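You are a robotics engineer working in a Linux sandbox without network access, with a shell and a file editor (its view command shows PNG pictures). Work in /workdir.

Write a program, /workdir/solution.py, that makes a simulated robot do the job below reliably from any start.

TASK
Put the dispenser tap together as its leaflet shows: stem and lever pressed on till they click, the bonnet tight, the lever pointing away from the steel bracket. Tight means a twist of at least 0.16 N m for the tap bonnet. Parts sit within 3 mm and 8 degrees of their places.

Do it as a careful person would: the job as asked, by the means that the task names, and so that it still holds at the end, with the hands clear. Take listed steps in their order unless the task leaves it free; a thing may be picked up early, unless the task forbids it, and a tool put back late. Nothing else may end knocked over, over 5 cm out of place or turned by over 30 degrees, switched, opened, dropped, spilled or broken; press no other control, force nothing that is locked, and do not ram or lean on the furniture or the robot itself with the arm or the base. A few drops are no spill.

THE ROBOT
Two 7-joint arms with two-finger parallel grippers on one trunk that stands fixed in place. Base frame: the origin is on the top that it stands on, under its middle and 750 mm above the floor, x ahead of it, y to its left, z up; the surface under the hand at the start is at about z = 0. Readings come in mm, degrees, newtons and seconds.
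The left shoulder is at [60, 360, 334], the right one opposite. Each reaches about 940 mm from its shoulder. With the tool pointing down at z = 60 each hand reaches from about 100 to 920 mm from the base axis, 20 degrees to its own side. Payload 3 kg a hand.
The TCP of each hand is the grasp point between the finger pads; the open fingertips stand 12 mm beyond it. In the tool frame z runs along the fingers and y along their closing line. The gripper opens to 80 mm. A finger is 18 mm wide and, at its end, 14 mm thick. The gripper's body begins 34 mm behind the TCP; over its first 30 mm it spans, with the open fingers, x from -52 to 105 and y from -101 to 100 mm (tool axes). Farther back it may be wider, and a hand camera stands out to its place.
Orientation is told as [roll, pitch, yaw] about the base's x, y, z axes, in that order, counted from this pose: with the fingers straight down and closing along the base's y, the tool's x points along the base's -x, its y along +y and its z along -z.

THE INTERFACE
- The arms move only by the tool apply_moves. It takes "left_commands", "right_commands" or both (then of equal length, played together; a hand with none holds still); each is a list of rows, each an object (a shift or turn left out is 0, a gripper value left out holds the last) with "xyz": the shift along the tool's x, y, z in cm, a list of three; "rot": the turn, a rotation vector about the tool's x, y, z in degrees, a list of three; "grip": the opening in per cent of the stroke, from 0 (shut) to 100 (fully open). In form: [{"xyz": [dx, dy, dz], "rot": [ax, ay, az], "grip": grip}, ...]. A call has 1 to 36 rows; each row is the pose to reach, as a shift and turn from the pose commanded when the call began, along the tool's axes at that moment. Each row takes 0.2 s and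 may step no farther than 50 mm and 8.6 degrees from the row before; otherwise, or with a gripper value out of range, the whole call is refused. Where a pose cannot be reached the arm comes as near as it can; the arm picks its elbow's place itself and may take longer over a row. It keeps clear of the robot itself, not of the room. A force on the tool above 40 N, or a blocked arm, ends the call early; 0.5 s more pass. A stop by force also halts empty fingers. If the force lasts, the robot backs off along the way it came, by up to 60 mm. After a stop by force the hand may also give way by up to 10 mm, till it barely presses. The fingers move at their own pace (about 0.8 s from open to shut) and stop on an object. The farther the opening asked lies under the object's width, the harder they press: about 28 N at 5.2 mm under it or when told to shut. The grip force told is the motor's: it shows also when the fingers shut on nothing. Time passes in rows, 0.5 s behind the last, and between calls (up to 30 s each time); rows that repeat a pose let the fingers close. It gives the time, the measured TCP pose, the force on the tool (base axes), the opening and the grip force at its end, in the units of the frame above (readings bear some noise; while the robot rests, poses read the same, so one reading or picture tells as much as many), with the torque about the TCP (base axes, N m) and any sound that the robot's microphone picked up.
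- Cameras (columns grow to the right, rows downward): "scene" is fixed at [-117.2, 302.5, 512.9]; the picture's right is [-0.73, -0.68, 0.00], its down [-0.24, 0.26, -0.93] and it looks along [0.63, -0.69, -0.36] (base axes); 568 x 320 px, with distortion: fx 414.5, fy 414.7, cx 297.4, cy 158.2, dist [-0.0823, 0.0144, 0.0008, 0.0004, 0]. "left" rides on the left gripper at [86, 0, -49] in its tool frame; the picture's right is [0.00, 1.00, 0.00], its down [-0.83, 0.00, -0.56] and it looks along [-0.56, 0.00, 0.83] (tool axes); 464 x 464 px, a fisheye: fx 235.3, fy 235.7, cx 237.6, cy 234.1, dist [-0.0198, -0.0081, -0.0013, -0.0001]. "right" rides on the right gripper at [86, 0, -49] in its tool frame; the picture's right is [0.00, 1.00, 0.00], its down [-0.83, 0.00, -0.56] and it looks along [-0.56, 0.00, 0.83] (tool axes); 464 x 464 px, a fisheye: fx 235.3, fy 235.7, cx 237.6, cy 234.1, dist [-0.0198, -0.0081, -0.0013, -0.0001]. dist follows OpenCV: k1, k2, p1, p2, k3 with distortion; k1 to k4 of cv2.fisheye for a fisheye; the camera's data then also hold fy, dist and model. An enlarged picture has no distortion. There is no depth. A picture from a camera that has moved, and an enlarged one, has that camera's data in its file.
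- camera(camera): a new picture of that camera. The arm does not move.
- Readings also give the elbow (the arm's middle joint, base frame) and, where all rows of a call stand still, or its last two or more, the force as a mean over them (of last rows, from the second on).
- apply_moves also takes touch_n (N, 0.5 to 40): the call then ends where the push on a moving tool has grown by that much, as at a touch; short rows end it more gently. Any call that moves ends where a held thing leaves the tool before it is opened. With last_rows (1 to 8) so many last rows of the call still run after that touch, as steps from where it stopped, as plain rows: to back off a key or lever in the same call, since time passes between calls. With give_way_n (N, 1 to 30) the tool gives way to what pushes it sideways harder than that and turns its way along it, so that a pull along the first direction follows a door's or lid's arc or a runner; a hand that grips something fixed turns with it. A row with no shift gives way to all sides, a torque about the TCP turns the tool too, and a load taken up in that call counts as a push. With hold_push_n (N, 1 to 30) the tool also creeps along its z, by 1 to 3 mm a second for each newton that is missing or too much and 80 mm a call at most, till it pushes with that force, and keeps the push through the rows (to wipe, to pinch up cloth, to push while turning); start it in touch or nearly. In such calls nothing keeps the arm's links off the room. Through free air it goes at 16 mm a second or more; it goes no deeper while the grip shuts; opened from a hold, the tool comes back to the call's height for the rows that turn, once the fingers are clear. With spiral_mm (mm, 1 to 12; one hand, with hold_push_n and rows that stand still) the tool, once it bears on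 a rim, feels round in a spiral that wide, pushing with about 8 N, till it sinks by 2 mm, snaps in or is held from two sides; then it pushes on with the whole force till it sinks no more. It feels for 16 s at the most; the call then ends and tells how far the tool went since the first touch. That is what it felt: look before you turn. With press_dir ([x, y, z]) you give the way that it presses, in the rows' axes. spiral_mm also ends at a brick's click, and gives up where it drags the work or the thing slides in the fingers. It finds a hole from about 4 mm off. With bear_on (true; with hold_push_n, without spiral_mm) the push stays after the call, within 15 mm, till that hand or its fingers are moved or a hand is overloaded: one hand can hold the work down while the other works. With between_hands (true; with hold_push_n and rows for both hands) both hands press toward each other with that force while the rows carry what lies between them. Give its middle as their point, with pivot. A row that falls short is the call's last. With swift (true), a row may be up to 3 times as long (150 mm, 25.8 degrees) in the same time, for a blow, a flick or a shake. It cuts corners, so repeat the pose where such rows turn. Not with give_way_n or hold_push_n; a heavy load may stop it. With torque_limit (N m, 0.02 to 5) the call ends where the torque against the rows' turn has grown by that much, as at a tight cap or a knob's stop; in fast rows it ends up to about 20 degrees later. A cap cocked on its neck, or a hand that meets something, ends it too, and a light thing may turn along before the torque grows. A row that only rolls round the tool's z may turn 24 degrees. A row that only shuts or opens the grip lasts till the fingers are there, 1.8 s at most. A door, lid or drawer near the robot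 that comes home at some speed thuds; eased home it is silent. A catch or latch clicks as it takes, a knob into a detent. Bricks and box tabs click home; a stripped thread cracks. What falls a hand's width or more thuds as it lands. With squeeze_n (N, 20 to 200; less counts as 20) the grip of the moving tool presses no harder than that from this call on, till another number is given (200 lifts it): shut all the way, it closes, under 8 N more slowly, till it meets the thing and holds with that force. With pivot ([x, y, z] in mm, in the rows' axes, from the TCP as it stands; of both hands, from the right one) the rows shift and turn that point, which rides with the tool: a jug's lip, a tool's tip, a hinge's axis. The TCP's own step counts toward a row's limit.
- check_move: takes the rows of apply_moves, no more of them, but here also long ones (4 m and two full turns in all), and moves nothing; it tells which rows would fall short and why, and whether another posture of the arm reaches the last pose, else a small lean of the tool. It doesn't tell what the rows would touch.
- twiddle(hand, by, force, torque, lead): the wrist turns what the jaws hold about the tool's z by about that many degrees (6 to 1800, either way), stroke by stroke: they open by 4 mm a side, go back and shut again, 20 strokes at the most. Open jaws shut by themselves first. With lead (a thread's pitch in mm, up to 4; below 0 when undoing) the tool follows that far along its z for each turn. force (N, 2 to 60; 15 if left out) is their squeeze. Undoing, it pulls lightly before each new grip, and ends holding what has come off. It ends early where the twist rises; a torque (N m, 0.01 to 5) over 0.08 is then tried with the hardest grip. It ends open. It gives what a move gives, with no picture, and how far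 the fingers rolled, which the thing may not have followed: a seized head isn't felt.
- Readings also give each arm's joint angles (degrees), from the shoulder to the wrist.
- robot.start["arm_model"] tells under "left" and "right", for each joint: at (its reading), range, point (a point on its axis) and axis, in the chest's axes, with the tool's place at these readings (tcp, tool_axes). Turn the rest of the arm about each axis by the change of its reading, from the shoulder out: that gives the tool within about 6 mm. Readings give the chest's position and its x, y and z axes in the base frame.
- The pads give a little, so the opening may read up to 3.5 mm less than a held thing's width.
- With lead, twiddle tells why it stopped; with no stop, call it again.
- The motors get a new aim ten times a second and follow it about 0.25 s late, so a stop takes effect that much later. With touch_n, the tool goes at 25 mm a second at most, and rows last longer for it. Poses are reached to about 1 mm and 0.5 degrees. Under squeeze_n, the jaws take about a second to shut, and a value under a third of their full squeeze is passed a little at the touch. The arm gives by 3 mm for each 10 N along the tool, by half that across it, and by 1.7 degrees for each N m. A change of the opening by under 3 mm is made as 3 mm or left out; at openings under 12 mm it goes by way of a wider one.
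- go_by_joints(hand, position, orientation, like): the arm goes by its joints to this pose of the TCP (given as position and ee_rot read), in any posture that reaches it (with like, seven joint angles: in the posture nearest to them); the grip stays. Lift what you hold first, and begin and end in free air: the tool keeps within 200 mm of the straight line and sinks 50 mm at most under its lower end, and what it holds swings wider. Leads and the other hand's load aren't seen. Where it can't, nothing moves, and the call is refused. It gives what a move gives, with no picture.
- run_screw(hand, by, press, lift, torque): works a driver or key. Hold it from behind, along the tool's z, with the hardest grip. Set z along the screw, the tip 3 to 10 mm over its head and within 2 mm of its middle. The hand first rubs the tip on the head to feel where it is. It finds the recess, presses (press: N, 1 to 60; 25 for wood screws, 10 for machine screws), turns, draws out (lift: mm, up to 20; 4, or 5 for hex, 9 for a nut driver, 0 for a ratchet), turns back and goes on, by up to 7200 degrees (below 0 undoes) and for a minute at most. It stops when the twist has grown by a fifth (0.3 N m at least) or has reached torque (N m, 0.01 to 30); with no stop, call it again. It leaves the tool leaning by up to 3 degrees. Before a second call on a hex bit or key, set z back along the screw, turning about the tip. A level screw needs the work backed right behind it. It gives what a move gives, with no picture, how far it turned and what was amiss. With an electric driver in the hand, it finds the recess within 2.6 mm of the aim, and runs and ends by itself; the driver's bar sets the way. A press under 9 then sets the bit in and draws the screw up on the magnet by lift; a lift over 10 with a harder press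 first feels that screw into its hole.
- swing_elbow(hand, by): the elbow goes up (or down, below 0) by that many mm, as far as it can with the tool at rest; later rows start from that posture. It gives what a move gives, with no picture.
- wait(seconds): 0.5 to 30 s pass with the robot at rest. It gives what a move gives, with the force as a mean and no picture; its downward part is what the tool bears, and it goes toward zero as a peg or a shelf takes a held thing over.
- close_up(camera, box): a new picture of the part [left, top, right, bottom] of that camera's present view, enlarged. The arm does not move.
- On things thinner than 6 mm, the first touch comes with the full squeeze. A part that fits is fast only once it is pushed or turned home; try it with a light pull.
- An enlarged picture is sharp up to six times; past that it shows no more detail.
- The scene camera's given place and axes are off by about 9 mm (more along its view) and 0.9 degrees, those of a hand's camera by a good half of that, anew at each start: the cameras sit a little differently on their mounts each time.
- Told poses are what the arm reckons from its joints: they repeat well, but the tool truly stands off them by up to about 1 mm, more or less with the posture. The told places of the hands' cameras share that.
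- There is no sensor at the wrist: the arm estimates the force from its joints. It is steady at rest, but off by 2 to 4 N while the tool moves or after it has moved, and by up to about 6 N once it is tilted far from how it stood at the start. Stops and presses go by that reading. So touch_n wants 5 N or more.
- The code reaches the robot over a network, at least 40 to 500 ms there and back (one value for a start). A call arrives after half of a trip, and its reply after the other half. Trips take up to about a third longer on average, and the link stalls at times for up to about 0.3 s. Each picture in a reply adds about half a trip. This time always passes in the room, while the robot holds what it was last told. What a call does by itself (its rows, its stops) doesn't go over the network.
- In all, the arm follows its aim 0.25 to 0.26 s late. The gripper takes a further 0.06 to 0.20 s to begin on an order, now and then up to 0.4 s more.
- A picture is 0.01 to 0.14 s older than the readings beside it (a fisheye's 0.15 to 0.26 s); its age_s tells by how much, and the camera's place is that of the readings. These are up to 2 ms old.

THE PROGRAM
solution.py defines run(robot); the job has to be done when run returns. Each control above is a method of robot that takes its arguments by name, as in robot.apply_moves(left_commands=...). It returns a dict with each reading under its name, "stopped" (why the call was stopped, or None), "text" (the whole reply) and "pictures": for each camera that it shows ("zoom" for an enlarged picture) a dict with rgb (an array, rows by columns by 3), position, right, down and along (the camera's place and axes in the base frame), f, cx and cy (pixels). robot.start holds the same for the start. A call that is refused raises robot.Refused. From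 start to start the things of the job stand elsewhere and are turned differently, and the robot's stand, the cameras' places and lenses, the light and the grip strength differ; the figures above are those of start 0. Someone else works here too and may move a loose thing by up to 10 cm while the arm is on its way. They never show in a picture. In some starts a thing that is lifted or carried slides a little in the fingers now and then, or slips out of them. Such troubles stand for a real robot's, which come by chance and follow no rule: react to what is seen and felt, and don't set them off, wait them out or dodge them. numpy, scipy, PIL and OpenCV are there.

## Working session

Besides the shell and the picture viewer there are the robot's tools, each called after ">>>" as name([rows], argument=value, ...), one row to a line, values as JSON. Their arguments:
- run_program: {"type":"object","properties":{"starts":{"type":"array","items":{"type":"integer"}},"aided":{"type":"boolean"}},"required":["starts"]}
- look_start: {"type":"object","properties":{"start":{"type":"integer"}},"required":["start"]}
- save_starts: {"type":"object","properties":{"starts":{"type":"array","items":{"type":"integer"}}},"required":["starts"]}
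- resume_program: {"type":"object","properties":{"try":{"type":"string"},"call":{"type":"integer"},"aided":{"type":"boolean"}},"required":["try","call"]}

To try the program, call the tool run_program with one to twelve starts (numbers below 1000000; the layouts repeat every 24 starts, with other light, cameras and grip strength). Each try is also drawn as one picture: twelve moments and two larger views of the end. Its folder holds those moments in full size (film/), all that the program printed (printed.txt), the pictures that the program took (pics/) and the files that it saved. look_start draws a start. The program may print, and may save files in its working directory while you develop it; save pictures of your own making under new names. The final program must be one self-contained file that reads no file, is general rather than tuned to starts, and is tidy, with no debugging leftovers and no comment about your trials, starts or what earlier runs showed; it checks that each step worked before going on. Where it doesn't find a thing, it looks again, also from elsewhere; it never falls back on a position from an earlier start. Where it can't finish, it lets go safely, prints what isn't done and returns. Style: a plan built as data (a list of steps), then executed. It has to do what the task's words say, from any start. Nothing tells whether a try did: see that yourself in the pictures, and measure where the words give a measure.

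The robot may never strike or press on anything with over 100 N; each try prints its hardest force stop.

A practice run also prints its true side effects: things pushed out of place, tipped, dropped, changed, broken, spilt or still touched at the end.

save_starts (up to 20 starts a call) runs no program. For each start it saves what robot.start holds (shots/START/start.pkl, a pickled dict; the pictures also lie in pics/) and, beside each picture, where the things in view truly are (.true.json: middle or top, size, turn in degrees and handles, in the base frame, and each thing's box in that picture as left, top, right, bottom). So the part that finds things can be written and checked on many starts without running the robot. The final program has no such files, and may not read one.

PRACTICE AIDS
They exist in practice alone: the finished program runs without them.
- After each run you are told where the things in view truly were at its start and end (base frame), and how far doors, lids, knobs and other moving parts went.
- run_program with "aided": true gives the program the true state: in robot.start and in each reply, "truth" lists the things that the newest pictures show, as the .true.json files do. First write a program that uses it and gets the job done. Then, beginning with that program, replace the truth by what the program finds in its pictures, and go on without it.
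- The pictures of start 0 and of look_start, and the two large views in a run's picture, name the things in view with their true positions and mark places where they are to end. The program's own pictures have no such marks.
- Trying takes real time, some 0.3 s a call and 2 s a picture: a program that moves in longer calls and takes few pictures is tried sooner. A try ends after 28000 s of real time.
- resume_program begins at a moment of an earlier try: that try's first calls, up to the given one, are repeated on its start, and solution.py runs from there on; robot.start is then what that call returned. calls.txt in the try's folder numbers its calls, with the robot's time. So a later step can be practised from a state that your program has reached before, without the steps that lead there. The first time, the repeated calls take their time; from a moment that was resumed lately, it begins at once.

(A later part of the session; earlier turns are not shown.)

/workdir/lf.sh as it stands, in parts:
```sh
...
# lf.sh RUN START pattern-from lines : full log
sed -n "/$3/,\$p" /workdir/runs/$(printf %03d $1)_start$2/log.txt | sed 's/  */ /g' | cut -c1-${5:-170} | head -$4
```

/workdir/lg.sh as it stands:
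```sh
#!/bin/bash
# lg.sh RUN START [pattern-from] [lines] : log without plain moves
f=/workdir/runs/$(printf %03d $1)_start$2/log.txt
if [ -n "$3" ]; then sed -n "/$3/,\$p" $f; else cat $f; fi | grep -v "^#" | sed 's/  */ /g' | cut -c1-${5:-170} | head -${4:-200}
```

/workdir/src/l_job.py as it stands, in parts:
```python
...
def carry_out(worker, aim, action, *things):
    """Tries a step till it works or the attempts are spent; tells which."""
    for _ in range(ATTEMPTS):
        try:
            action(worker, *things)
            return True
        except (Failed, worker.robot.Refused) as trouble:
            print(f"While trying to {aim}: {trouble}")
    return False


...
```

>>> run_program(starts=[61,62,70,71,66,68], aided=true)

```text
start 61: the program ran to its end; ended at 711 s after 517 calls; force stops 2, the hardest at 40 N; side effects: none; picture: runs/034_start61/film.png
truly, at the start (base frame, mm): seal cup middle [236.0, -264.0, 10.0], turned -133.0 degrees; tap spring middle [300.0, -515.0, 6.0], turned -139.0 degrees; valve stem middle [412.0, -242.0, 6.0], turned 175.0 degrees; tap bonnet middle [439.0, -496.0, 10.0], turned -41.0 degrees; blue tap lever middle [258.0, -411.0, 6.0], turned -116.0 degrees; mill spindle middle [403.0, 5.0, 68.0], turned -90.0 degrees; tap parts board middle [348.0, -395.0, 13.0], turned -90.0 degrees; dispenser tap leaflet middle [596.0, -290.0, 133.0], turned -94.0 degrees; domed nut middle [346.0, 2.0, 23.0], turned -90.0 degrees; spring collar middle [403.0, 59.0, 18.0], turned -90.0 degrees; thumb nut middle [346.0, 56.0, 21.0], turned -90.0 degrees; crank knob middle [290.0, 30.0, 29.0], turned -90.0 degrees; mill spring middle [403.0, 113.0, 20.0], turned -90.0 degrees; thumb nut middle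 [346.0, 109.0, 21.0], turned -90.0 degrees; mill parts board middle [348.0, 85.0, 11.0], turned -90.0 degrees; grind ring middle [406.0, 167.0, 21.0], turned -90.0 degrees
truly, at the end (base frame, mm): seal cup middle [338.0, -215.0, 56.0], turned -51.0 degrees; tap spring middle [339.0, -214.0, 74.0], turned 146.0 degrees; valve stem middle [338.0, -215.0, 77.0], turned -86.0 degrees; tap bonnet middle [338.0, -215.0, 73.0], turned 25.0 degrees; blue tap lever middle [323.0, -215.0, 93.0], turned -90.0 degrees; tap parts board middle [348.0, -395.0, 13.0], turned -90.0 degrees; dispenser tap leaflet middle [596.0, -290.0, 133.0], turned -94.0 degrees; hand mill leaflet middle [642.0, 330.0, 133.0], turned -90.0 degrees; mill spindle middle [403.0, 5.0, 68.0], turned -90.0 degrees; domed nut middle [346.0, 2.0, 23.0], turned -90.0 degrees; crank knob middle [290.0, 30.0, 29.0], turned -90.0 degrees; mill case middle [333.0, 300.0, 69.0], turned -90.0 degrees; grind ring middle [406.0, 167.0, 21.0], turned -90.0 degrees; mill spring middle [403.0, 113.0, 20.0], turned -90.0 degrees; thumb nut middle [346.0, 56.0, 21.0], turned -90.0 degrees; cone burr middle [342.0, 165.0, 23.0], turned -90.0 degrees
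The tap is assembled.

start 62: the program ran to its end; ended at 594 s after 457 calls; force stops 0; side effects: none; picture: runs/034_start62/film.png
truly, at the start (base frame, mm): seal cup middle [372.0, -508.0, 10.0], turned -160.0 degrees; tap spring middle [263.0, -251.0, 6.0], turned 86.0 degrees; valve stem middle [252.0, -431.0, 6.0], turned -59.0 degrees; tap bonnet middle [242.0, -340.0, 10.0], turned 165.0 degrees; blue tap lever middle [448.0, -470.0, 6.0], turned 165.0 degrees; mill spindle middle [403.0, 5.0, 68.0], turned -90.0 degrees; tap parts board middle [371.0, -384.0, 13.0], turned -84.0 degrees; spring collar middle [403.0, 59.0, 18.0], turned -90.0 degrees; domed nut middle [346.0, 2.0, 23.0], turned -90.0 degrees; mill spring middle [403.0, 113.0, 20.0], turned -90.0 degrees; dispenser tap leaflet middle [610.0, -320.0, 133.0], turned -90.0 degrees; thumb nut middle [346.0, 56.0, 21.0], turned -90.0 degrees; thumb nut middle [346.0, 109.0, 21.0], turned -90.0 degrees; crank knob middle [290.0, 30.0, 29.0], turned -90.0 degrees; mill parts board middle [348.0, 85.0, 11.0], turned -90.0 degrees; grind ring middle [406.0, 167.0, 21.0], turned -90.0 degrees
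truly, at the end (base frame, mm): seal cup middle [338.0, -215.0, 56.0], turned 140.0 degrees; tap spring middle [337.0, -216.0, 74.0], turned 144.0 degrees; valve stem middle [338.0, -215.0, 77.0], turned -25.0 degrees; tap bonnet middle [338.0, -215.0, 73.0], turned 142.0 degrees; blue tap lever middle [323.0, -215.0, 93.0], turned -90.0 degrees; tap parts board middle [357.0, -382.0, 13.0], turned -91.0 degrees; hand mill leaflet middle [642.0, 330.0, 133.0], turned -90.0 degrees; dispenser tap leaflet middle [610.0, -320.0, 133.0], turned -90.0 degrees; mill spindle middle [403.0, 5.0, 68.0], turned -90.0 degrees; domed nut middle [346.0, 2.0, 23.0], turned -90.0 degrees; crank knob middle [290.0, 30.0, 29.0], turned -90.0 degrees; mill case middle [333.0, 300.0, 69.0], turned -90.0 degrees; grind ring middle [406.0, 167.0, 21.0], turned -90.0 degrees; mill spring middle [403.0, 113.0, 20.0], turned -90.0 degrees; thumb nut middle [346.0, 56.0, 21.0], turned -90.0 degrees; cone burr middle [342.0, 165.0, 23.0], turned -90.0 degrees
The tap is assembled.

start 70: the program ran to its end; ended at 696 s after 507 calls; force stops 0; side effects: none; picture: runs/034_start70/film.png
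truly, at the start (base frame, mm): seal cup middle [425.0, -309.0, 10.0], turned 1.0 degrees; tap spring middle [420.0, -616.0, 6.0], turned 156.0 degrees; valve stem middle [437.0, -502.0, 6.0], turned -36.0 degrees; tap bonnet middle [270.0, -608.0, 10.0], turned -149.0 degrees; blue tap lever middle [327.0, -357.0, 7.0], turned 154.0 degrees; mill spindle middle [403.0, -95.0, 68.0], turned -90.0 degrees; dispenser tap leaflet middle [577.0, -336.0, 133.0], turned -86.0 degrees; mill spring middle [403.0, 13.0, 20.0], turned -90.0 degrees; spring collar middle [403.0, -41.0, 18.0], turned -90.0 degrees; grind ring middle [406.0, 67.0, 21.0], turned -90.0 degrees; tap parts board middle [348.0, -495.0, 13.0], turned -90.0 degrees; thumb nut middle [346.0, 9.0, 21.0], turned -90.0 degrees; thumb nut middle [346.0, -44.0, 21.0], turned -90.0 degrees; domed nut middle [346.0, -98.0, 23.0], turned -90.0 degrees; cone burr middle [342.0, 65.0, 23.0], turned -90.0 degrees; mill parts board middle [348.0, -15.0, 11.0], turned -90.0 degrees
truly, at the end (base frame, mm): seal cup middle [338.0, -314.0, 56.0], turned 166.0 degrees; tap spring middle [34.0, 250.0, 7.0], turned 108.0 degrees; valve stem middle [338.0, -314.0, 77.0], turned 117.0 degrees; tap bonnet middle [270.0, -608.0, 10.0], turned -149.0 degrees; blue tap lever middle [327.0, -357.0, 7.0], turned 153.0 degrees; mill spindle middle [403.0, -95.0, 68.0], turned -90.0 degrees; domed nut middle [346.0, -98.0, 23.0], turned -90.0 degrees; crank knob middle [290.0, -70.0, 29.0], turned -90.0 degrees; dispenser tap leaflet middle [577.0, -336.0, 133.0], turned -86.0 degrees; hand mill leaflet middle [642.0, 230.0, 133.0], turned -90.0 degrees; thumb nut middle [346.0, -44.0, 21.0], turned -90.0 degrees; spring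 collar middle [403.0, -41.0, 18.0], turned -90.0 degrees; mill parts board middle [348.0, -15.0, 11.0], turned -90.0 degrees; thumb nut middle [346.0, 9.0, 21.0], turned -90.0 degrees; tap parts board middle [350.0, -491.0, 13.0], turned -90.0 degrees; mill spring middle [403.0, 13.0, 20.0], turned -90.0 degrees
Not done: put the spring over the stem; put the bonnet on the body; screw the bonnet tight; put the lever on the stem, pointing away from the bracket; press the lever till it clicks

start 71: the program ran to its end; ended at 643 s after 419 calls; force stops 0; side effects: none; picture: runs/034_start71/film.png
truly, at the start (base frame, mm): seal cup middle [401.0, -511.0, 10.0], turned -46.0 degrees; tap spring middle [402.0, -360.0, 20.0], turned -157.0 degrees; valve stem middle [241.0, -302.0, 6.0], turned -57.0 degrees; tap bonnet middle [258.0, -466.0, 10.0], turned 4.0 degrees; blue tap lever middle [239.0, -414.0, 6.0], turned -96.0 degrees; dispenser tap leaflet middle [542.0, -268.0, 133.0], turned -86.0 degrees; mill spindle middle [403.0, 5.0, 68.0], turned -90.0 degrees; spring collar middle [403.0, 59.0, 18.0], turned -90.0 degrees; tap parts board middle [348.0, -395.0, 13.0], turned -90.0 degrees; domed nut middle [346.0, 2.0, 23.0], turned -90.0 degrees; thumb nut middle [346.0, 56.0, 21.0], turned -90.0 degrees; mill spring middle [403.0, 113.0, 20.0], turned -90.0 degrees; crank knob middle [290.0, 30.0, 29.0], turned -90.0 degrees; mill parts board middle [348.0, 85.0, 11.0], turned -90.0 degrees; thumb nut middle [346.0, 109.0, 21.0], turned -90.0 degrees; grind ring middle [406.0, 167.0, 21.0], turned -90.0 degrees
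truly, at the end (base frame, mm): seal cup middle [339.0, -215.0, 56.0], turned 28.0 degrees; tap spring middle [339.0, -215.0, 74.0], turned -120.0 degrees; tap bonnet middle [338.0, -215.0, 73.0], turned 109.0 degrees; blue tap lever middle [323.0, -214.0, 93.0], turned -90.0 degrees; dispenser tap leaflet middle [542.0, -268.0, 133.0], turned -86.0 degrees; tap parts board middle [348.0, -395.0, 13.0], turned -90.0 degrees; hand mill leaflet middle [642.0, 330.0, 133.0], turned -90.0 degrees; mill spindle middle [403.0, 5.0, 68.0], turned -90.0 degrees; domed nut middle [346.0, 2.0, 23.0], turned -90.0 degrees; crank knob middle [290.0, 30.0, 29.0], turned -90.0 degrees; mill case middle [333.0, 300.0, 69.0], turned -90.0 degrees; grind ring middle [406.0, 167.0, 21.0], turned -90.0 degrees; mill spring middle [403.0, 113.0, 20.0], turned -90.0 degrees; cone burr middle [342.0, 165.0, 23.0], turned -90.0 degrees; thumb nut middle [346.0, 56.0, 21.0], turned -90.0 degrees; spring collar middle [403.0, 59.0, 18.0], turned -90.0 degrees
The tap is assembled.

start 66: the program ran to its end; ended at 631 s after 473 calls; force stops 1, the hardest at 40 N; side effects: none; picture: runs/034_start66/film.png
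truly, at the start (base frame, mm): seal cup middle [416.0, -250.0, 10.0], turned 121.0 degrees; tap spring middle [452.0, -306.0, 6.0], turned 17.0 degrees; valve stem middle [502.0, -493.0, 6.0], turned -42.0 degrees; tap bonnet middle [455.0, -356.0, 10.0], turned 55.0 degrees; blue tap lever middle [394.0, -483.0, 10.0], turned -169.0 degrees; dispenser tap leaflet middle [601.0, -229.0, 133.0], turned -88.0 degrees; tap parts board middle [348.0, -395.0, 13.0], turned -90.0 degrees; mill spindle middle [403.0, 5.0, 68.0], turned -90.0 degrees; spring collar middle [403.0, 59.0, 18.0], turned -90.0 degrees; mill spring middle [403.0, 113.0, 20.0], turned -90.0 degrees; hand mill leaflet middle [642.0, 330.0, 133.0], turned -90.0 degrees; domed nut middle [346.0, 2.0, 23.0], turned -90.0 degrees; grind ring middle [406.0, 167.0, 21.0], turned -90.0 degrees; thumb nut middle [346.0, 56.0, 21.0], turned -90.0 degrees; thumb nut middle [346.0, 109.0, 21.0], turned -90.0 degrees; mill parts board middle [348.0, 85.0, 11.0], turned -90.0 degrees
truly, at the end (base frame, mm): seal cup middle [339.0, -215.0, 56.0], turned 136.0 degrees; tap spring middle [339.0, -215.0, 74.0], turned 25.0 degrees; valve stem middle [338.0, -215.0, 77.0], turned -82.0 degrees; tap bonnet middle [338.0, -215.0, 73.0], turned 85.0 degrees; blue tap lever middle [322.0, -215.0, 93.0], turned -89.0 degrees; tap parts board middle [348.0, -395.0, 13.0], turned -90.0 degrees; dispenser tap leaflet middle [601.0, -229.0, 133.0], turned -88.0 degrees; hand mill leaflet middle [642.0, 330.0, 133.0], turned -90.0 degrees; mill spindle middle [403.0, 5.0, 68.0], turned -90.0 degrees; domed nut middle [346.0, 2.0, 23.0], turned -90.0 degrees; crank knob middle [290.0, 30.0, 29.0], turned -90.0 degrees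; mill case middle [333.0, 300.0, 69.0], turned -90.0 degrees; grind ring middle [406.0, 167.0, 21.0], turned -90.0 degrees; mill spring middle [403.0, 113.0, 20.0], turned -90.0 degrees; thumb nut middle [346.0, 56.0, 21.0], turned -90.0 degrees; cone burr middle [342.0, 165.0, 23.0], turned -90.0 degrees
The tap is assembled.

start 68: the program ran to its end; ended at 578 s after 428 calls; force stops 0; side effects: none; picture: runs/034_start68/film.png
truly, at the start (base frame, mm): seal cup middle [437.0, -226.0, 10.0], turned 168.0 degrees; tap spring middle [416.0, -273.0, 6.0], turned 120.0 degrees; valve stem middle [430.0, -485.0, 6.0], turned -165.0 degrees; tap bonnet middle [245.0, -405.0, 10.0], turned 95.0 degrees; blue tap lever middle [343.0, -507.0, 6.0], turned -135.0 degrees; mill spindle middle [403.0, 5.0, 68.0], turned -90.0 degrees; dispenser tap leaflet middle [604.0, -220.0, 133.0], turned -100.0 degrees; spring collar middle [403.0, 59.0, 18.0], turned -90.0 degrees; mill spring middle [403.0, 113.0, 20.0], turned -90.0 degrees; tap parts board middle [348.0, -395.0, 13.0], turned -90.0 degrees; domed nut middle [346.0, 2.0, 23.0], turned -90.0 degrees; grind ring middle [406.0, 167.0, 21.0], turned -90.0 degrees; thumb nut middle [346.0, 56.0, 21.0], turned -90.0 degrees; thumb nut middle [346.0, 109.0, 21.0], turned -90.0 degrees; mill parts board middle [348.0, 85.0, 11.0], turned -90.0 degrees; hand mill leaflet middle [642.0, 330.0, 133.0], turned -90.0 degrees
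truly, at the end (base frame, mm): seal cup middle [338.0, -214.0, 56.0], turned -133.0 degrees; tap spring middle [338.0, -214.0, 74.0], turned 149.0 degrees; valve stem middle [338.0, -214.0, 77.0], turned -101.0 degrees; tap bonnet middle [338.0, -215.0, 73.0], turned 102.0 degrees; blue tap lever middle [322.0, -214.0, 93.0], turned -90.0 degrees; tap parts board middle [349.0, -387.0, 13.0], turned -90.0 degrees; dispenser tap leaflet middle [604.0, -220.0, 133.0], turned -100.0 degrees; hand mill leaflet middle [642.0, 330.0, 133.0], turned -90.0 degrees; mill spindle middle [403.0, 5.0, 68.0], turned -90.0 degrees; domed nut middle [346.0, 2.0, 23.0], turned -90.0 degrees; crank knob middle [290.0, 30.0, 29.0], turned -90.0 degrees; mill case middle [333.0, 300.0, 69.0], turned -90.0 degrees; grind ring middle [406.0, 167.0, 21.0], turned -90.0 degrees; mill spring middle [403.0, 113.0, 20.0], turned -90.0 degrees; thumb nut middle [346.0, 56.0, 21.0], turned -90.0 degrees; cone burr middle [342.0, 165.0, 23.0], turned -90.0 degrees
The tap is assembled.
```

```bash
cd /workdir; ./lg.sh 34 70 "STEP put the spring" 22 175; for s in 61 62 66 68 71; do echo == $s; grep -h "While\|40 N" runs/034_start$s/log.txt | sed 's/  */ /g; s/While trying to//' | cut -c1-120; done
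```

```text
STEP put the spring over the stem call 206 cpu 70
PICK spring cost 18 point [0. 0. 7.5] w 13.6 pitch 45 lean 30 goal [ 417. -612.2 20.6] open 23.6 q [ 60. 63. -64. 150. 127. 30. -23.] 0s
 o18 look spring mid [ 418.8 -613.5 7.8] tilt 72.1 az 102 yaw -119.5 sup 0.66 TRUE [420.0, -616.0, 6.0] tilt 0
 o19 look spring mid [ 419.3 -610.5 7.8] tilt 72.1 az 107 yaw -113.4 sup 0.60 TRUE [420.0, -616.0, 6.0] tilt 0
 o20 held spring mid [ 420. -610.3 7.8] tilt 72.2 az 107 yaw -113.9 sup 0.44 point [ 8.1 -0.3 11.2] moved [ 0.1 -0.2 0.2] [-0. -0. -0.] TRUE [422.0, -617.0, 8.0] tilt 24
 o21 held spring mid [ 338.1 -314.5 121.6] tilt 0.4 az -155 yaw -30.0 sup 0.43 point [ 8.1 -0. 11.3] moved [0.1 0.2 0.1] [-0. 0. -0.] TRUE [341.0, -315.0, 114.0] tilt 78
FEEL_IN call 228
 o22 held spring mid [ 337.4 -313.5 108.2] tilt 33.0 az -30 yaw -30.0 sup 0.47 point [ 6.3 0.5 13.7] moved [-1.9 0.5 2.4] [-0. 33. 0.] TRUE [340.0, -315.0, 104.0] tilt 78
While trying to put the spring over the stem: the spring has slid in the fingers
 o23 held spring mid [ 338.4 -314.6 121.3] tilt 0.2 az 174 yaw -120.1 sup 0.51 point [ 6.3 0.5 13.8] moved [0.1 0.1 0.1] [-0. 0. -0.] TRUE [335.0, -319.0, 119.0] tilt 45
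FEEL_IN call 238
 o24 held spring mid [ 338.3 -314.9 110.9] tilt 0.2 az 174 yaw -120.1 sup 0.47 point [ 6.2 0.6 13.7] moved [-0.1 0. -0.1] [-0. 0. -0.] TRUE [335.0, -319.0, 109.0] tilt 45
 tap [ 338.5 -315.4 0.2] by [ 0.3 -0.7 0.2] sight [-0.2 -0.4 -0.9]
SUNK push 7.2 held at [ 338.6 -316.3 89.1]
LET_GO call 251
 tap [ 338.4 -315.1 0.3] by [ 0.1 -0.3 0.3] sight [ 0.6 -0.4 -0.7]
 o25 INTAP spring None TRUE [34.0, 250.0, 7.0] tilt 90
 tap [ 338.5 -315.4 0.2] by [ 0.2 -0.5 0.2] sight [-0.2 -0.5 -0.9]
 o26 INTAP spring None TRUE [34.0, 250.0, 7.0] tilt 90
While trying to put the spring over the stem: the spring does not sit in the tap
SURVEY tap [ 338.3 -314.9 0.1] board [ 348.9 -494.7 -0.6] 
 lever mid [ 327.3 -357.7 5.9] tilt 21.9 az 63 yaw 63.1 TRUE [327.0, -357.0, 7.0] tilt 17 
== 61
 put the stem into the seal cup: the stem is not where it was
 put the stem into the seal cup: it found no way there; nothing moved
#165 t234 ap 3 tou=7 [ 231.7 -117.4 14.3] [-19,34,53,158,-62,31,-120] F [-0.7 0.1 2.1] -0.03 op 17.5 0 STOP stopped in r
#223 t307 ap 3 tou=7 [ 299.1 -505.3 14.7] [-130,-42,140,154,134,3,-27] F [-1.6 1.7 2.7] -0.04 op 24.1 0 STOP stopped in 
 put the lever on the stem, pointing away from the bracket: it found no way there; nothing moved
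 put the lever on the stem, pointing away from the bracket: it found no way there; nothing moved
== 62
 put the spring over the stem: the spring does not sit in the tap
 put the bonnet on the body: the bonnet is not where it was
== 66
#132 t196 ap 3 tou=7 [ 226.8 -119.5 14.1] [-22,36,54,158,-65,32,-115] F [ 0.1 -0.4 1.5] 0.33 op 20.7 0 STOP stopped in r
 screw the bonnet tight: the bonnet is stiff but not down
== 68
== 71
```

```bash
cd /workdir && grep -h "spring mid" runs/034_start70/log.txt | head -3 | cut -c1-150; python3 ov.py 34 70 18,19,20,21 0.8 2>&1 | tail -1; cat ov.py | head -20; grep -h " look spring" runs/0[23][4-9]_start*/log.txt | awk '{for(i=1;i<=NF;i++) if($i=="sup") printf "%s ", $(i+1)}' | fold -w 200
```

```text
    spring mid [ 421.1 -608.8    9.3] tilt 93.6 az -2 yaw -172.4 TRUE [420.0, -616.0, 6.0] tilt 0
    spring mid [ 420.2 -611.5    8. ] tilt 107.9 az -77 yaw 102.2 TRUE [420.0, -616.0, 6.0] tilt 0
  o18 look spring mid [ 418.8 -613.5    7.8] tilt 72.1 az 102 yaw -119.5 sup 0.66 TRUE [420.0, -616.0, 6.0] tilt 0
import sys,glob,cv2,numpy as np
from geo import sheet
r=sorted(glob.glob('runs/%03d_start%s'%(int(sys.argv[1]),sys.argv[2])))[0]
fs=sorted(glob.glob(r+'/o*.jpg'))
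if len(sys.argv)>3 and sys.argv[3]!='all':
    ids=[k for a in sys.argv[3].split(',') for k in (range(int(a.split('-')[0]),int(a.split('-')[1])+1) if '-' in a else [int(a)])]
    fs=[fs[k] for k in ids if k<len(fs)]
sc=float(sys.argv[4]) if len(sys.argv)>4 else 0.6
sheet([cv2.imread(f)[...,::-1] for f in fs],'v/m1.png',min(len(fs),int(1900/464/sc)),scale=sc,gain=False)
0.82 0.47 0.51 0.44 0.44 0.48 0.63 0.46 0.46 0.48 0.35 0.42 0.49 0.45 0.46 0.45 0.51 0.73 0.54 0.50 0.72 0.64 0.90 0.22 0.49 0.63 0.62 0.59 0.97 0.93 0.96 0.95 0.96 0.97 0.95 0.92 0.92 0.90 0.94 0.89 
0.82 0.78 0.65 0.76 0.87 0.83 0.90 0.93 0.86 0.86 0.72 0.24 0.85 0.79 0.62 0.59 0.96 0.97 0.81 0.73 0.61 0.81 0.85 0.88 0.87 0.83 0.90 0.97 0.66 0.60 0.89 0.94 
```

View /workdir/v/m1.png

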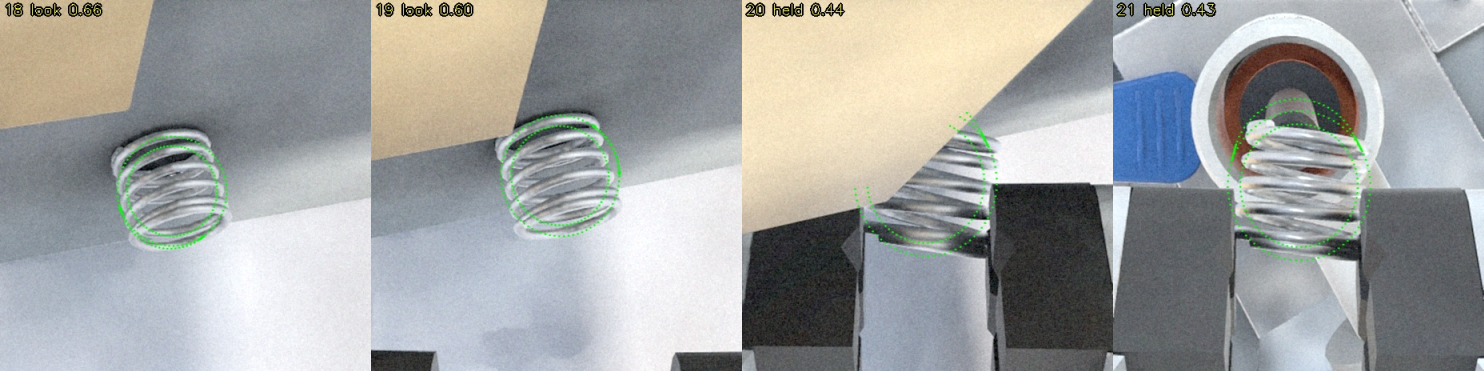

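```bash
cd /workdir && wc -l src/* && cat mk.sh && cat src/a_core.py src/b_models.py
```

```text
   178 src/a_core.py
   146 src/b_models.py
   185 src/c_vision.py
    86 src/d_kinematics.py
    96 src/e_collision.py
    92 src/g_arm.py
    69 src/h_eye.py
   397 src/i_survey.py
   389 src/j_plan.py
   402 src/k_hand.py
    37 src/l_job.py
  2077 total
#!/bin/bash
# mk.sh [extra files]: builds solution.py
cd /workdir; cat src/[a-z]_*.py "$@" > solution.py; python3 -m py_compile solution.py
"""Assembles the dispenser tap: seal cup, stem, spring, bonnet, lever.

Lengths are mm, angles degrees, poses 4x4 matrices in the robot's base frame.
"""
import functools
import itertools

import cv2
import numpy as np
from scipy import ndimage
from scipy.spatial import ConvexHull
from scipy.spatial.transform import Rotation

X, Y, Z = np.eye(3)


class Failed(Exception):
    """A step did not work out."""


# ---------------------------------------------------------------- geometry

def unit(v):
    v = np.asarray(v, float)
    return v / np.maximum(np.linalg.norm(v, axis=-1, keepdims=True), 1e-12)


def turn(vector):
    return Rotation.from_rotvec(np.asarray(vector, float), degrees=True).as_matrix()


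def turn_of(matrix):
    return Rotation.from_matrix(matrix).as_rotvec(degrees=True)


def pose(place=(0, 0, 0), axes=np.eye(3)):
    out = np.eye(4)
    out[:3, :3], out[:3, 3] = axes, place
    return out


def inverse(frame):
    return pose(-frame[:3, :3].T @ frame[:3, 3], frame[:3, :3].T)


def carry(frame, points):
    return np.asarray(points, float) @ frame[:3, :3].T + frame[:3, 3]


def carry_each(frames, points):
    return points @ frames[:, :3, :3].transpose(0, 2, 1) + frames[:, None, :3, 3]


def shifted(frame, by):
    return pose(frame[:3, 3] + by, frame[:3, :3])


def nudged(frame, step):
    """The pose shifted by step[:3] and turned by step[3:] about its own origin (outer axes)."""
    return pose(frame[:3, 3] + step[:3], turn(step[3:]) @ frame[:3, :3])


def pivoted(frame, point, axes):
    """The pose turned about a point."""
    return pose(point, axes) @ shifted(frame, -np.asarray(point))


def spun(frame, degrees):
    """The pose turned about its own z."""
    return frame @ pose(axes=turn(degrees * Z))


def difference(start, goal):
    """The step by which one pose is nudged into the other."""
    return np.r_[goal[:3, 3] - start[:3, 3], turn_of(goal[:3, :3] @ start[:3, :3].T)]


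def angle(a, b):
    return float(np.degrees(np.arccos(np.clip(unit(a) @ unit(b), -1, 1))))


def swing(a, b):
    """The smallest turn that takes direction a to direction b."""
    axis = np.cross(a, b)
    if np.linalg.norm(axis) < 1e-9:
        axis = np.cross(a, X if abs(unit(a)[0]) < 0.9 else Y)
    return turn(unit(axis) * angle(a, b))


def heading(yaw):
    return np.array([np.cos(np.radians(yaw)), np.sin(np.radians(yaw)), 0.0])


def yaw_of(v):
    return float(np.degrees(np.arctan2(v[1], v[0])))


def wrap(degrees):
    return (degrees + 180) % 360 - 180


def box(xs, ys, zs):
    return np.array(list(itertools.product(xs, ys, zs)), float)


def lathe(*profile, sides=40):
    """Points of a round body about z, from (radius, height) pairs."""
    a = np.arange(sides) * 2 * np.pi / sides
    return np.vstack([np.c_[r * np.cos(a), r * np.sin(a), np.full(sides, z)] for r, z in profile])


def skin(spacing, *clouds):
    """Points spread over the faces of convex solids."""
    points = []
    for cloud in clouds:
        for a, b, c in cloud[ConvexHull(cloud).simplices]:
            count = int(3 * max(np.linalg.norm(e) for e in (b - a, c - b, a - c)) / spacing) + 1
            u, v = np.array([(i, j) for i in range(count + 1) for j in range(count + 1 - i)]).T / count
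            points.append(a + np.outer(u, b - a) + np.outer(v, c - a))
    corners = np.vstack(clouds)
    points = np.vstack(points)
    return np.vstack([corners, points[np.unique((points / spacing).round(), axis=0, return_index=True)[1]]])


class Shape:
    """A union of convex solids, each given by points, with samples along its edges."""

    def __init__(self, *clouds, spacing=None):
        self.clouds = [np.asarray(c, float) for c in clouds]
        self.points = np.vstack(self.clouds)
        hulls = [ConvexHull(c) for c in self.clouds]
        self.planes = [np.unique(h.equations.round(4) + 0.0, axis=0) for h in hulls]
        if spacing:
            self._sample_edges(hulls, spacing)

    def _sample_edges(self, hulls, spacing):
        rows = []
        for index, hull in enumerate(hulls):
            for face, neighbours in enumerate(hull.neighbors):
                for k, other in enumerate(neighbours):
                    n1, n2 = hull.equations[face, :3], hull.equations[other, :3]
                    if other < face or n1 @ n2 > 0.99999:
                        continue
                    a, b = hull.points[np.delete(hull.simplices[face], k)]
                    length = np.linalg.norm(b - a)
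                    count = int(np.ceil(length / spacing))
                    rows += [[*(a + (b - a) * (i + 0.5) / count), *((b - a) / length), *n1, *n2,
                              length / count, index] for i in range(count)]
        rows = np.array(rows)
        self.at, self.along, self.n1, self.n2 = (rows[:, i:i + 3] for i in (0, 3, 6, 9))
        self.length, self.owner = rows[:, 12], rows[:, 13]
        self.sharp = (self.n1 * self.n2).sum(1) < 0.88

    def distance(self, points):
        """A lower bound on each point's distance from the shape; below zero inside."""
        return np.min([(points @ p[:, :3].T + p[:, 3]).max(-1) for p in self.planes], axis=0)

    def hides(self, eye, points, owner=None):
        """Which of the points cannot be seen from the eye."""
        hidden = np.zeros(len(points), bool)
        for index, p in enumerate(self.planes):
            start = p[:, :3] @ eye + p[:, 3] + 0.02
            slope = (points - eye) @ p[:, :3].T
            t = -start / np.where(abs(slope) < 1e-9, 1e-9, slope)
            enter = np.where(slope < 0, t, 0).max(1)
            leave = np.where(slope >= 0, t, 1).min(1)
            cut = enter < np.minimum(leave, 1)
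            hidden |= cut if owner is None else cut & (owner != index)
        return hidden

    def seen(self, view, frame):
        """Points, directions and lengths of the edges that the view should show of it at that pose."""
        eye = carry(inverse(frame), view.eye)
        front1, front2 = ((normals * (eye - self.at)).sum(1) > 0 for normals in (self.n1, self.n2))
        shown = np.flatnonzero((front1 != front2) | (self.sharp & front1))
        shown = shown[~self.hides(eye, self.at[shown], self.owner[shown])]
        shown = shown[view.shows(carry(frame, self.at[shown]))]
        return self.at[shown], self.along[shown], self.length[shown]


# ---------------------------------------------------------------- the things of the job

def ring(radius, height, outward=1):
    """A hole's rim, drawn as a thin disc that stands just proud of the face around it."""
    return lathe((radius, height - 0.1 * outward), (radius, height + 0.05 * outward))


def paddle():
    a = np.radians(np.arange(0, 91, 15))
    outline = np.vstack([np.c_[34 + 5.9 * np.cos(a), s * (5 + 5.9 * np.sin(a))] for s in (1, -1)] + [(6, 7), (6, -7)])
    return np.array([(x, y, z) for x, y in outline for z in (13, 17.05)])


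def along_x(points, height):
    return points[:, ::-1] + Z * height


RIM = 70.6
# The tap's frame: origin on the table under the bore, x toward the bracket's upright.
TAP = Shape(lathe((8, 37.3), (14, 43), (14, RIM)), ring(11.9, RIM), lathe((5.4, 17.6), (6.4, 37.4), sides=24),
            box((42.1, 44.9), (-29.8, 29.8), (0, 66)), box((-24.8, 44.9), (-29.8, 29.8), (0, 2.4)),
            box((-11.7, 11.7), (-51.7, 51.7), (0, 2.39)), along_x(lathe((8, 5), (8, 42.1), sides=24), 50),
            along_x(lathe((13.9, 37), (13.9, 42.1)), 50), *[lathe((5, 2.4), (5, 3.3), sides=20) + y * Y for y in (-42, 42)],
            spacing=1.5)
TAP_BULK = (lathe((8, 17), (14, 43), (14, RIM), sides=16), box((42, 45), (-30, 30), (0, 66)),
            box((0, 42), (-8, 8), (42, 58)), box((37, 64), (-14, 14), (36, 64)), box((-25, 45), (-30, 30), (0, 2.5)),
            box((-12, 12), (-52, 52), (0, 2.5)), *[lathe((6, 0), (6, 5), sides=8) + y * Y for y in (-42, 42)])
# What the body hides of a part that sits in its bore.
BORE = Shape(lathe((11.9, 37), (11.9, 65.5)))
BOARD_TOP = 14.0
PEGS = [lathe((4, BOARD_TOP), (4, 26), sides=16) + (x, y, 0) for x, y in ((51.4, -40), (32.5, -13.2), (50.8, 31.3))]
BOARD = Shape(box((-82.5, 82.5), (-60, 60), (0, BOARD_TOP)), ring(10.3, BOARD_TOP) + (-54.9, 29.9, 0),
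              ring(3.7, BOARD_TOP) + (0.3, 29.9, 0), *PEGS, spacing=2.5)
# The leaflet's frame: origin in the middle of its front foot, x toward its back.
LEAFLET = Shape(np.vstack([box([0], (-210, 210), [0]), box([96], (-210, 210), [265]), box([192], (-210, 210), [0])]), spacing=6)
LEAFLET_BULK = np.vstack([box((0, 192), (-210, 210), [0]), box((94, 98), (-210, 210), [265])])


class Grip:
    """A way to hold a part: the point held and the tool's pose in the part's frame, the width held and a cost.

    give: how far short of that pose the fingers may stay. twists: how far askew they may close.
    firm: whether it can put the part in. In a rough one the part may sit anyhow: it only takes it to a roomier place.
    """

    def __init__(self, point, tool, width, cost=0.0, give=3, twists=(0,), firm=True, rough=False):
        self.point, self.tool, self.width, self.cost = np.array(point, float), tool, width, cost
        self.give, self.twists, self.firm, self.rough = give, twists, firm and not rough, rough

    def like(self, tool):
        """The same grip as it has truly come about."""
        return Grip(self.point, tool, self.width, give=self.give, firm=self.firm, rough=self.rough)


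def grip_at(point, closing, pitch, depth, width, cost, aside=0, **options):
    """A grip on a point that lies depth beyond the TCP and aside of it, the fingers pitched about their closing line."""
    fingers = turn(pitch * closing) @ (-Z if abs(closing[2]) < 0.5 else X)
    axes = np.c_[np.cross(closing, fingers), closing, fingers]
    cost += abs(aside) / 2 + (pitch % 15 > 0)
    return Grip(point, pose(point - axes @ (aside, 0, depth), axes), width, cost, **options)


class Part:
    """A loose part. Its frame's z is its axis, pointing up when it sits in the tap.

    Heights of its origin in the tap: seat when it is home, landing where it first comes to rest, brink where it
    is about to enter, and entered once it is surely in. fall: how far above its landing it may be let go.
    rests: which way is up, in its own frame, as it lies on a table; handiest first.
    sure: the share of its edges that fits in a good sighting. sway: how far a picture may correct its slant.
    soft: how far under its width the fingers close, if they are not to shut hard.
    """

    def __init__(self, name, solids, marks, heights, fall, rests, grips, sure, round_=True, sway=2.0, soft=None, clicks=False):
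        self.name, self.fall, self.grips, self.sure, self.sway = name, fall, grips, sure, sway
        self.seat, self.landing, self.entered, self.brink = heights
        self.rests, self.round, self.soft, self.clicks = [unit(up) for up in rests], round_, soft, clicks
        self.shape = Shape(*solids, *marks, spacing=0.8)
        self.bulk = [cloud if len(cloud) % 40 else cloud[::2] for cloud in solids]
        self.skin = skin(2, *self.bulk)
        self.middle = (self.shape.points.min(0) + self.shape.points.max(0)) / 2
        self.top = self.shape.points[:, 2].max()
        self.radius = np.linalg.norm(self.shape.points - self.middle, axis=1).max()

    def lying(self, axes, place):
        """Its pose with those axes, its middle over the place and its lowest point level with it."""
        x, y, _ = place - axes @ self.middle
        return pose((x, y, place[2] - (self.shape.points @ axes[2]).min()), axes)

    def resting(self, up, yaws, place):
        """Its poses at the place with that side up, as far as they differ."""
        yaws = yaws[:1] if self.round and abs(up[2]) > 0.99 else yaws
        return [self.lying(turn(yaw * Z) @ swing(up, Z), place) for yaw in yaws]

    def squeezed(self, axis, opening):
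        """Its shape between the fingers, which close along that axis of its own."""
        if self.soft is None:
            return self.shape
        share = max(1 - opening / np.ptp(self.shape.points @ axis), 0)
        return Shape(*[c - share * np.outer((c - self.middle) @ axis, axis) for c in self.shape.clouds], spacing=0.8)

    def unspun(self, frame, like):
        """The same pose to this part, but turned about its axis as the other one is."""
        return pose(frame[:3, 3], swing(like[:3, 2], frame[:3, 2]) @ like[:3, :3]) if self.round else frame


def leaning(degrees):
    return turn(-degrees * Y) @ Z


PITCHES = range(-175, 181, 5)
ASKEW = (0, -10, 10, -20, 20, -30, 30, -40, 40)


def round_grips(height, depth, width, cost=0, give=5):
    return [grip_at(height * Z, Y, pitch, depth, width, cost + abs(pitch) / 10, aside, give=give)
            for pitch in PITCHES for aside in (0, -5, 5)]


def stem_grips():
    return [grip_at(height * Z, Y, pitch, 7.5, 7, cost + abs(abs(pitch) - 85) / 8, twists=ASKEW)
            for height, cost in ((27, 0), (31, 1.5), (36, 4)) for pitch in PITCHES]


def lever_grips():
    """By the hub, where the paddle leaves the pads ten degrees of play; or end to end, to roll it right side up."""
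    places = [((0, 0, 10), heading(90 + by), 17.9, abs(by) / 6, dict(give=8, twists={0, by, 2 * by, 3 * by}))
              for by in (0, -10, 10)] + [((15.5, 0, 14), X, 48.9, 5, dict(give=5, firm=False))]
    return [grip_at(np.array(point), side * closing, pitch, 6, width, cost + abs(pitch) / 10, aside, **options)
            for point, closing, width, cost, options in places
            for side in (1, -1) for pitch in PITCHES for aside in (0, -5, 5)]


CUP = Part("seal cup", [lathe((5.8, 0), (9.9, 5.8), (9.9, 20))], [ring(4.8, 20)], heights=(46, 46, 67.5, RIM), fall=20,
           rests=[Z, X, -Z], grips=round_grips(17, 7, 19.8, give=3) + round_grips(9, 7, 19.8, 2), sure=0.65, sway=1, soft=5)
STEM = Part("stem", [lathe((2.55, 0), (3.5, 1.22), (3.5, 8.8), sides=24), lathe((7.48, 8.83), (7.48, 10.9)),
                     lathe((3.5, 10.93), (3.5, 37.8), (2.55, 39.04), sides=24)], [], heights=(57.2, 58, 62, RIM), fall=0,
            rests=[leaning(98.4)], grips=stem_grips(), sure=0.52, clicks=True)
SPRING = Part("spring", [lathe((6, 0), (6.5, 0.7), (6.5, 11.4))], [ring(5.35, 11.4), ring(5.35, 0, -1)],
              heights=(68, 68, 90, 96), fall=12, rests=[Z, X], grips=round_grips(7.5, 7, 13.6), sure=0.55, sway=0.2)
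BONNET = Part("bonnet", [lathe((18, 0), (18, 13.1), (11.5, 20.8))], [ring(3.9, 20.8), ring(14.3, 0, -1)],
              heights=(63.3, 67.8, 73, 96), fall=3, rests=[Z, X, -Z], grips=round_grips(8, 5, 36), sure=0.6)
LEVER = Part("lever", [lathe((8.95, 0), (8.95, 17.1), (8, 18.1)), paddle()], [ring(4, 0, -1)], heights=(84.2, 85.3, 90, 96),
             fall=2, rests=[leaning(22), Y, -Y, -Z], grips=lever_grips(), sure=0.6, round_=False, clicks=True)
PARTS = (CUP, STEM, SPRING, BONNET, LEVER)
```

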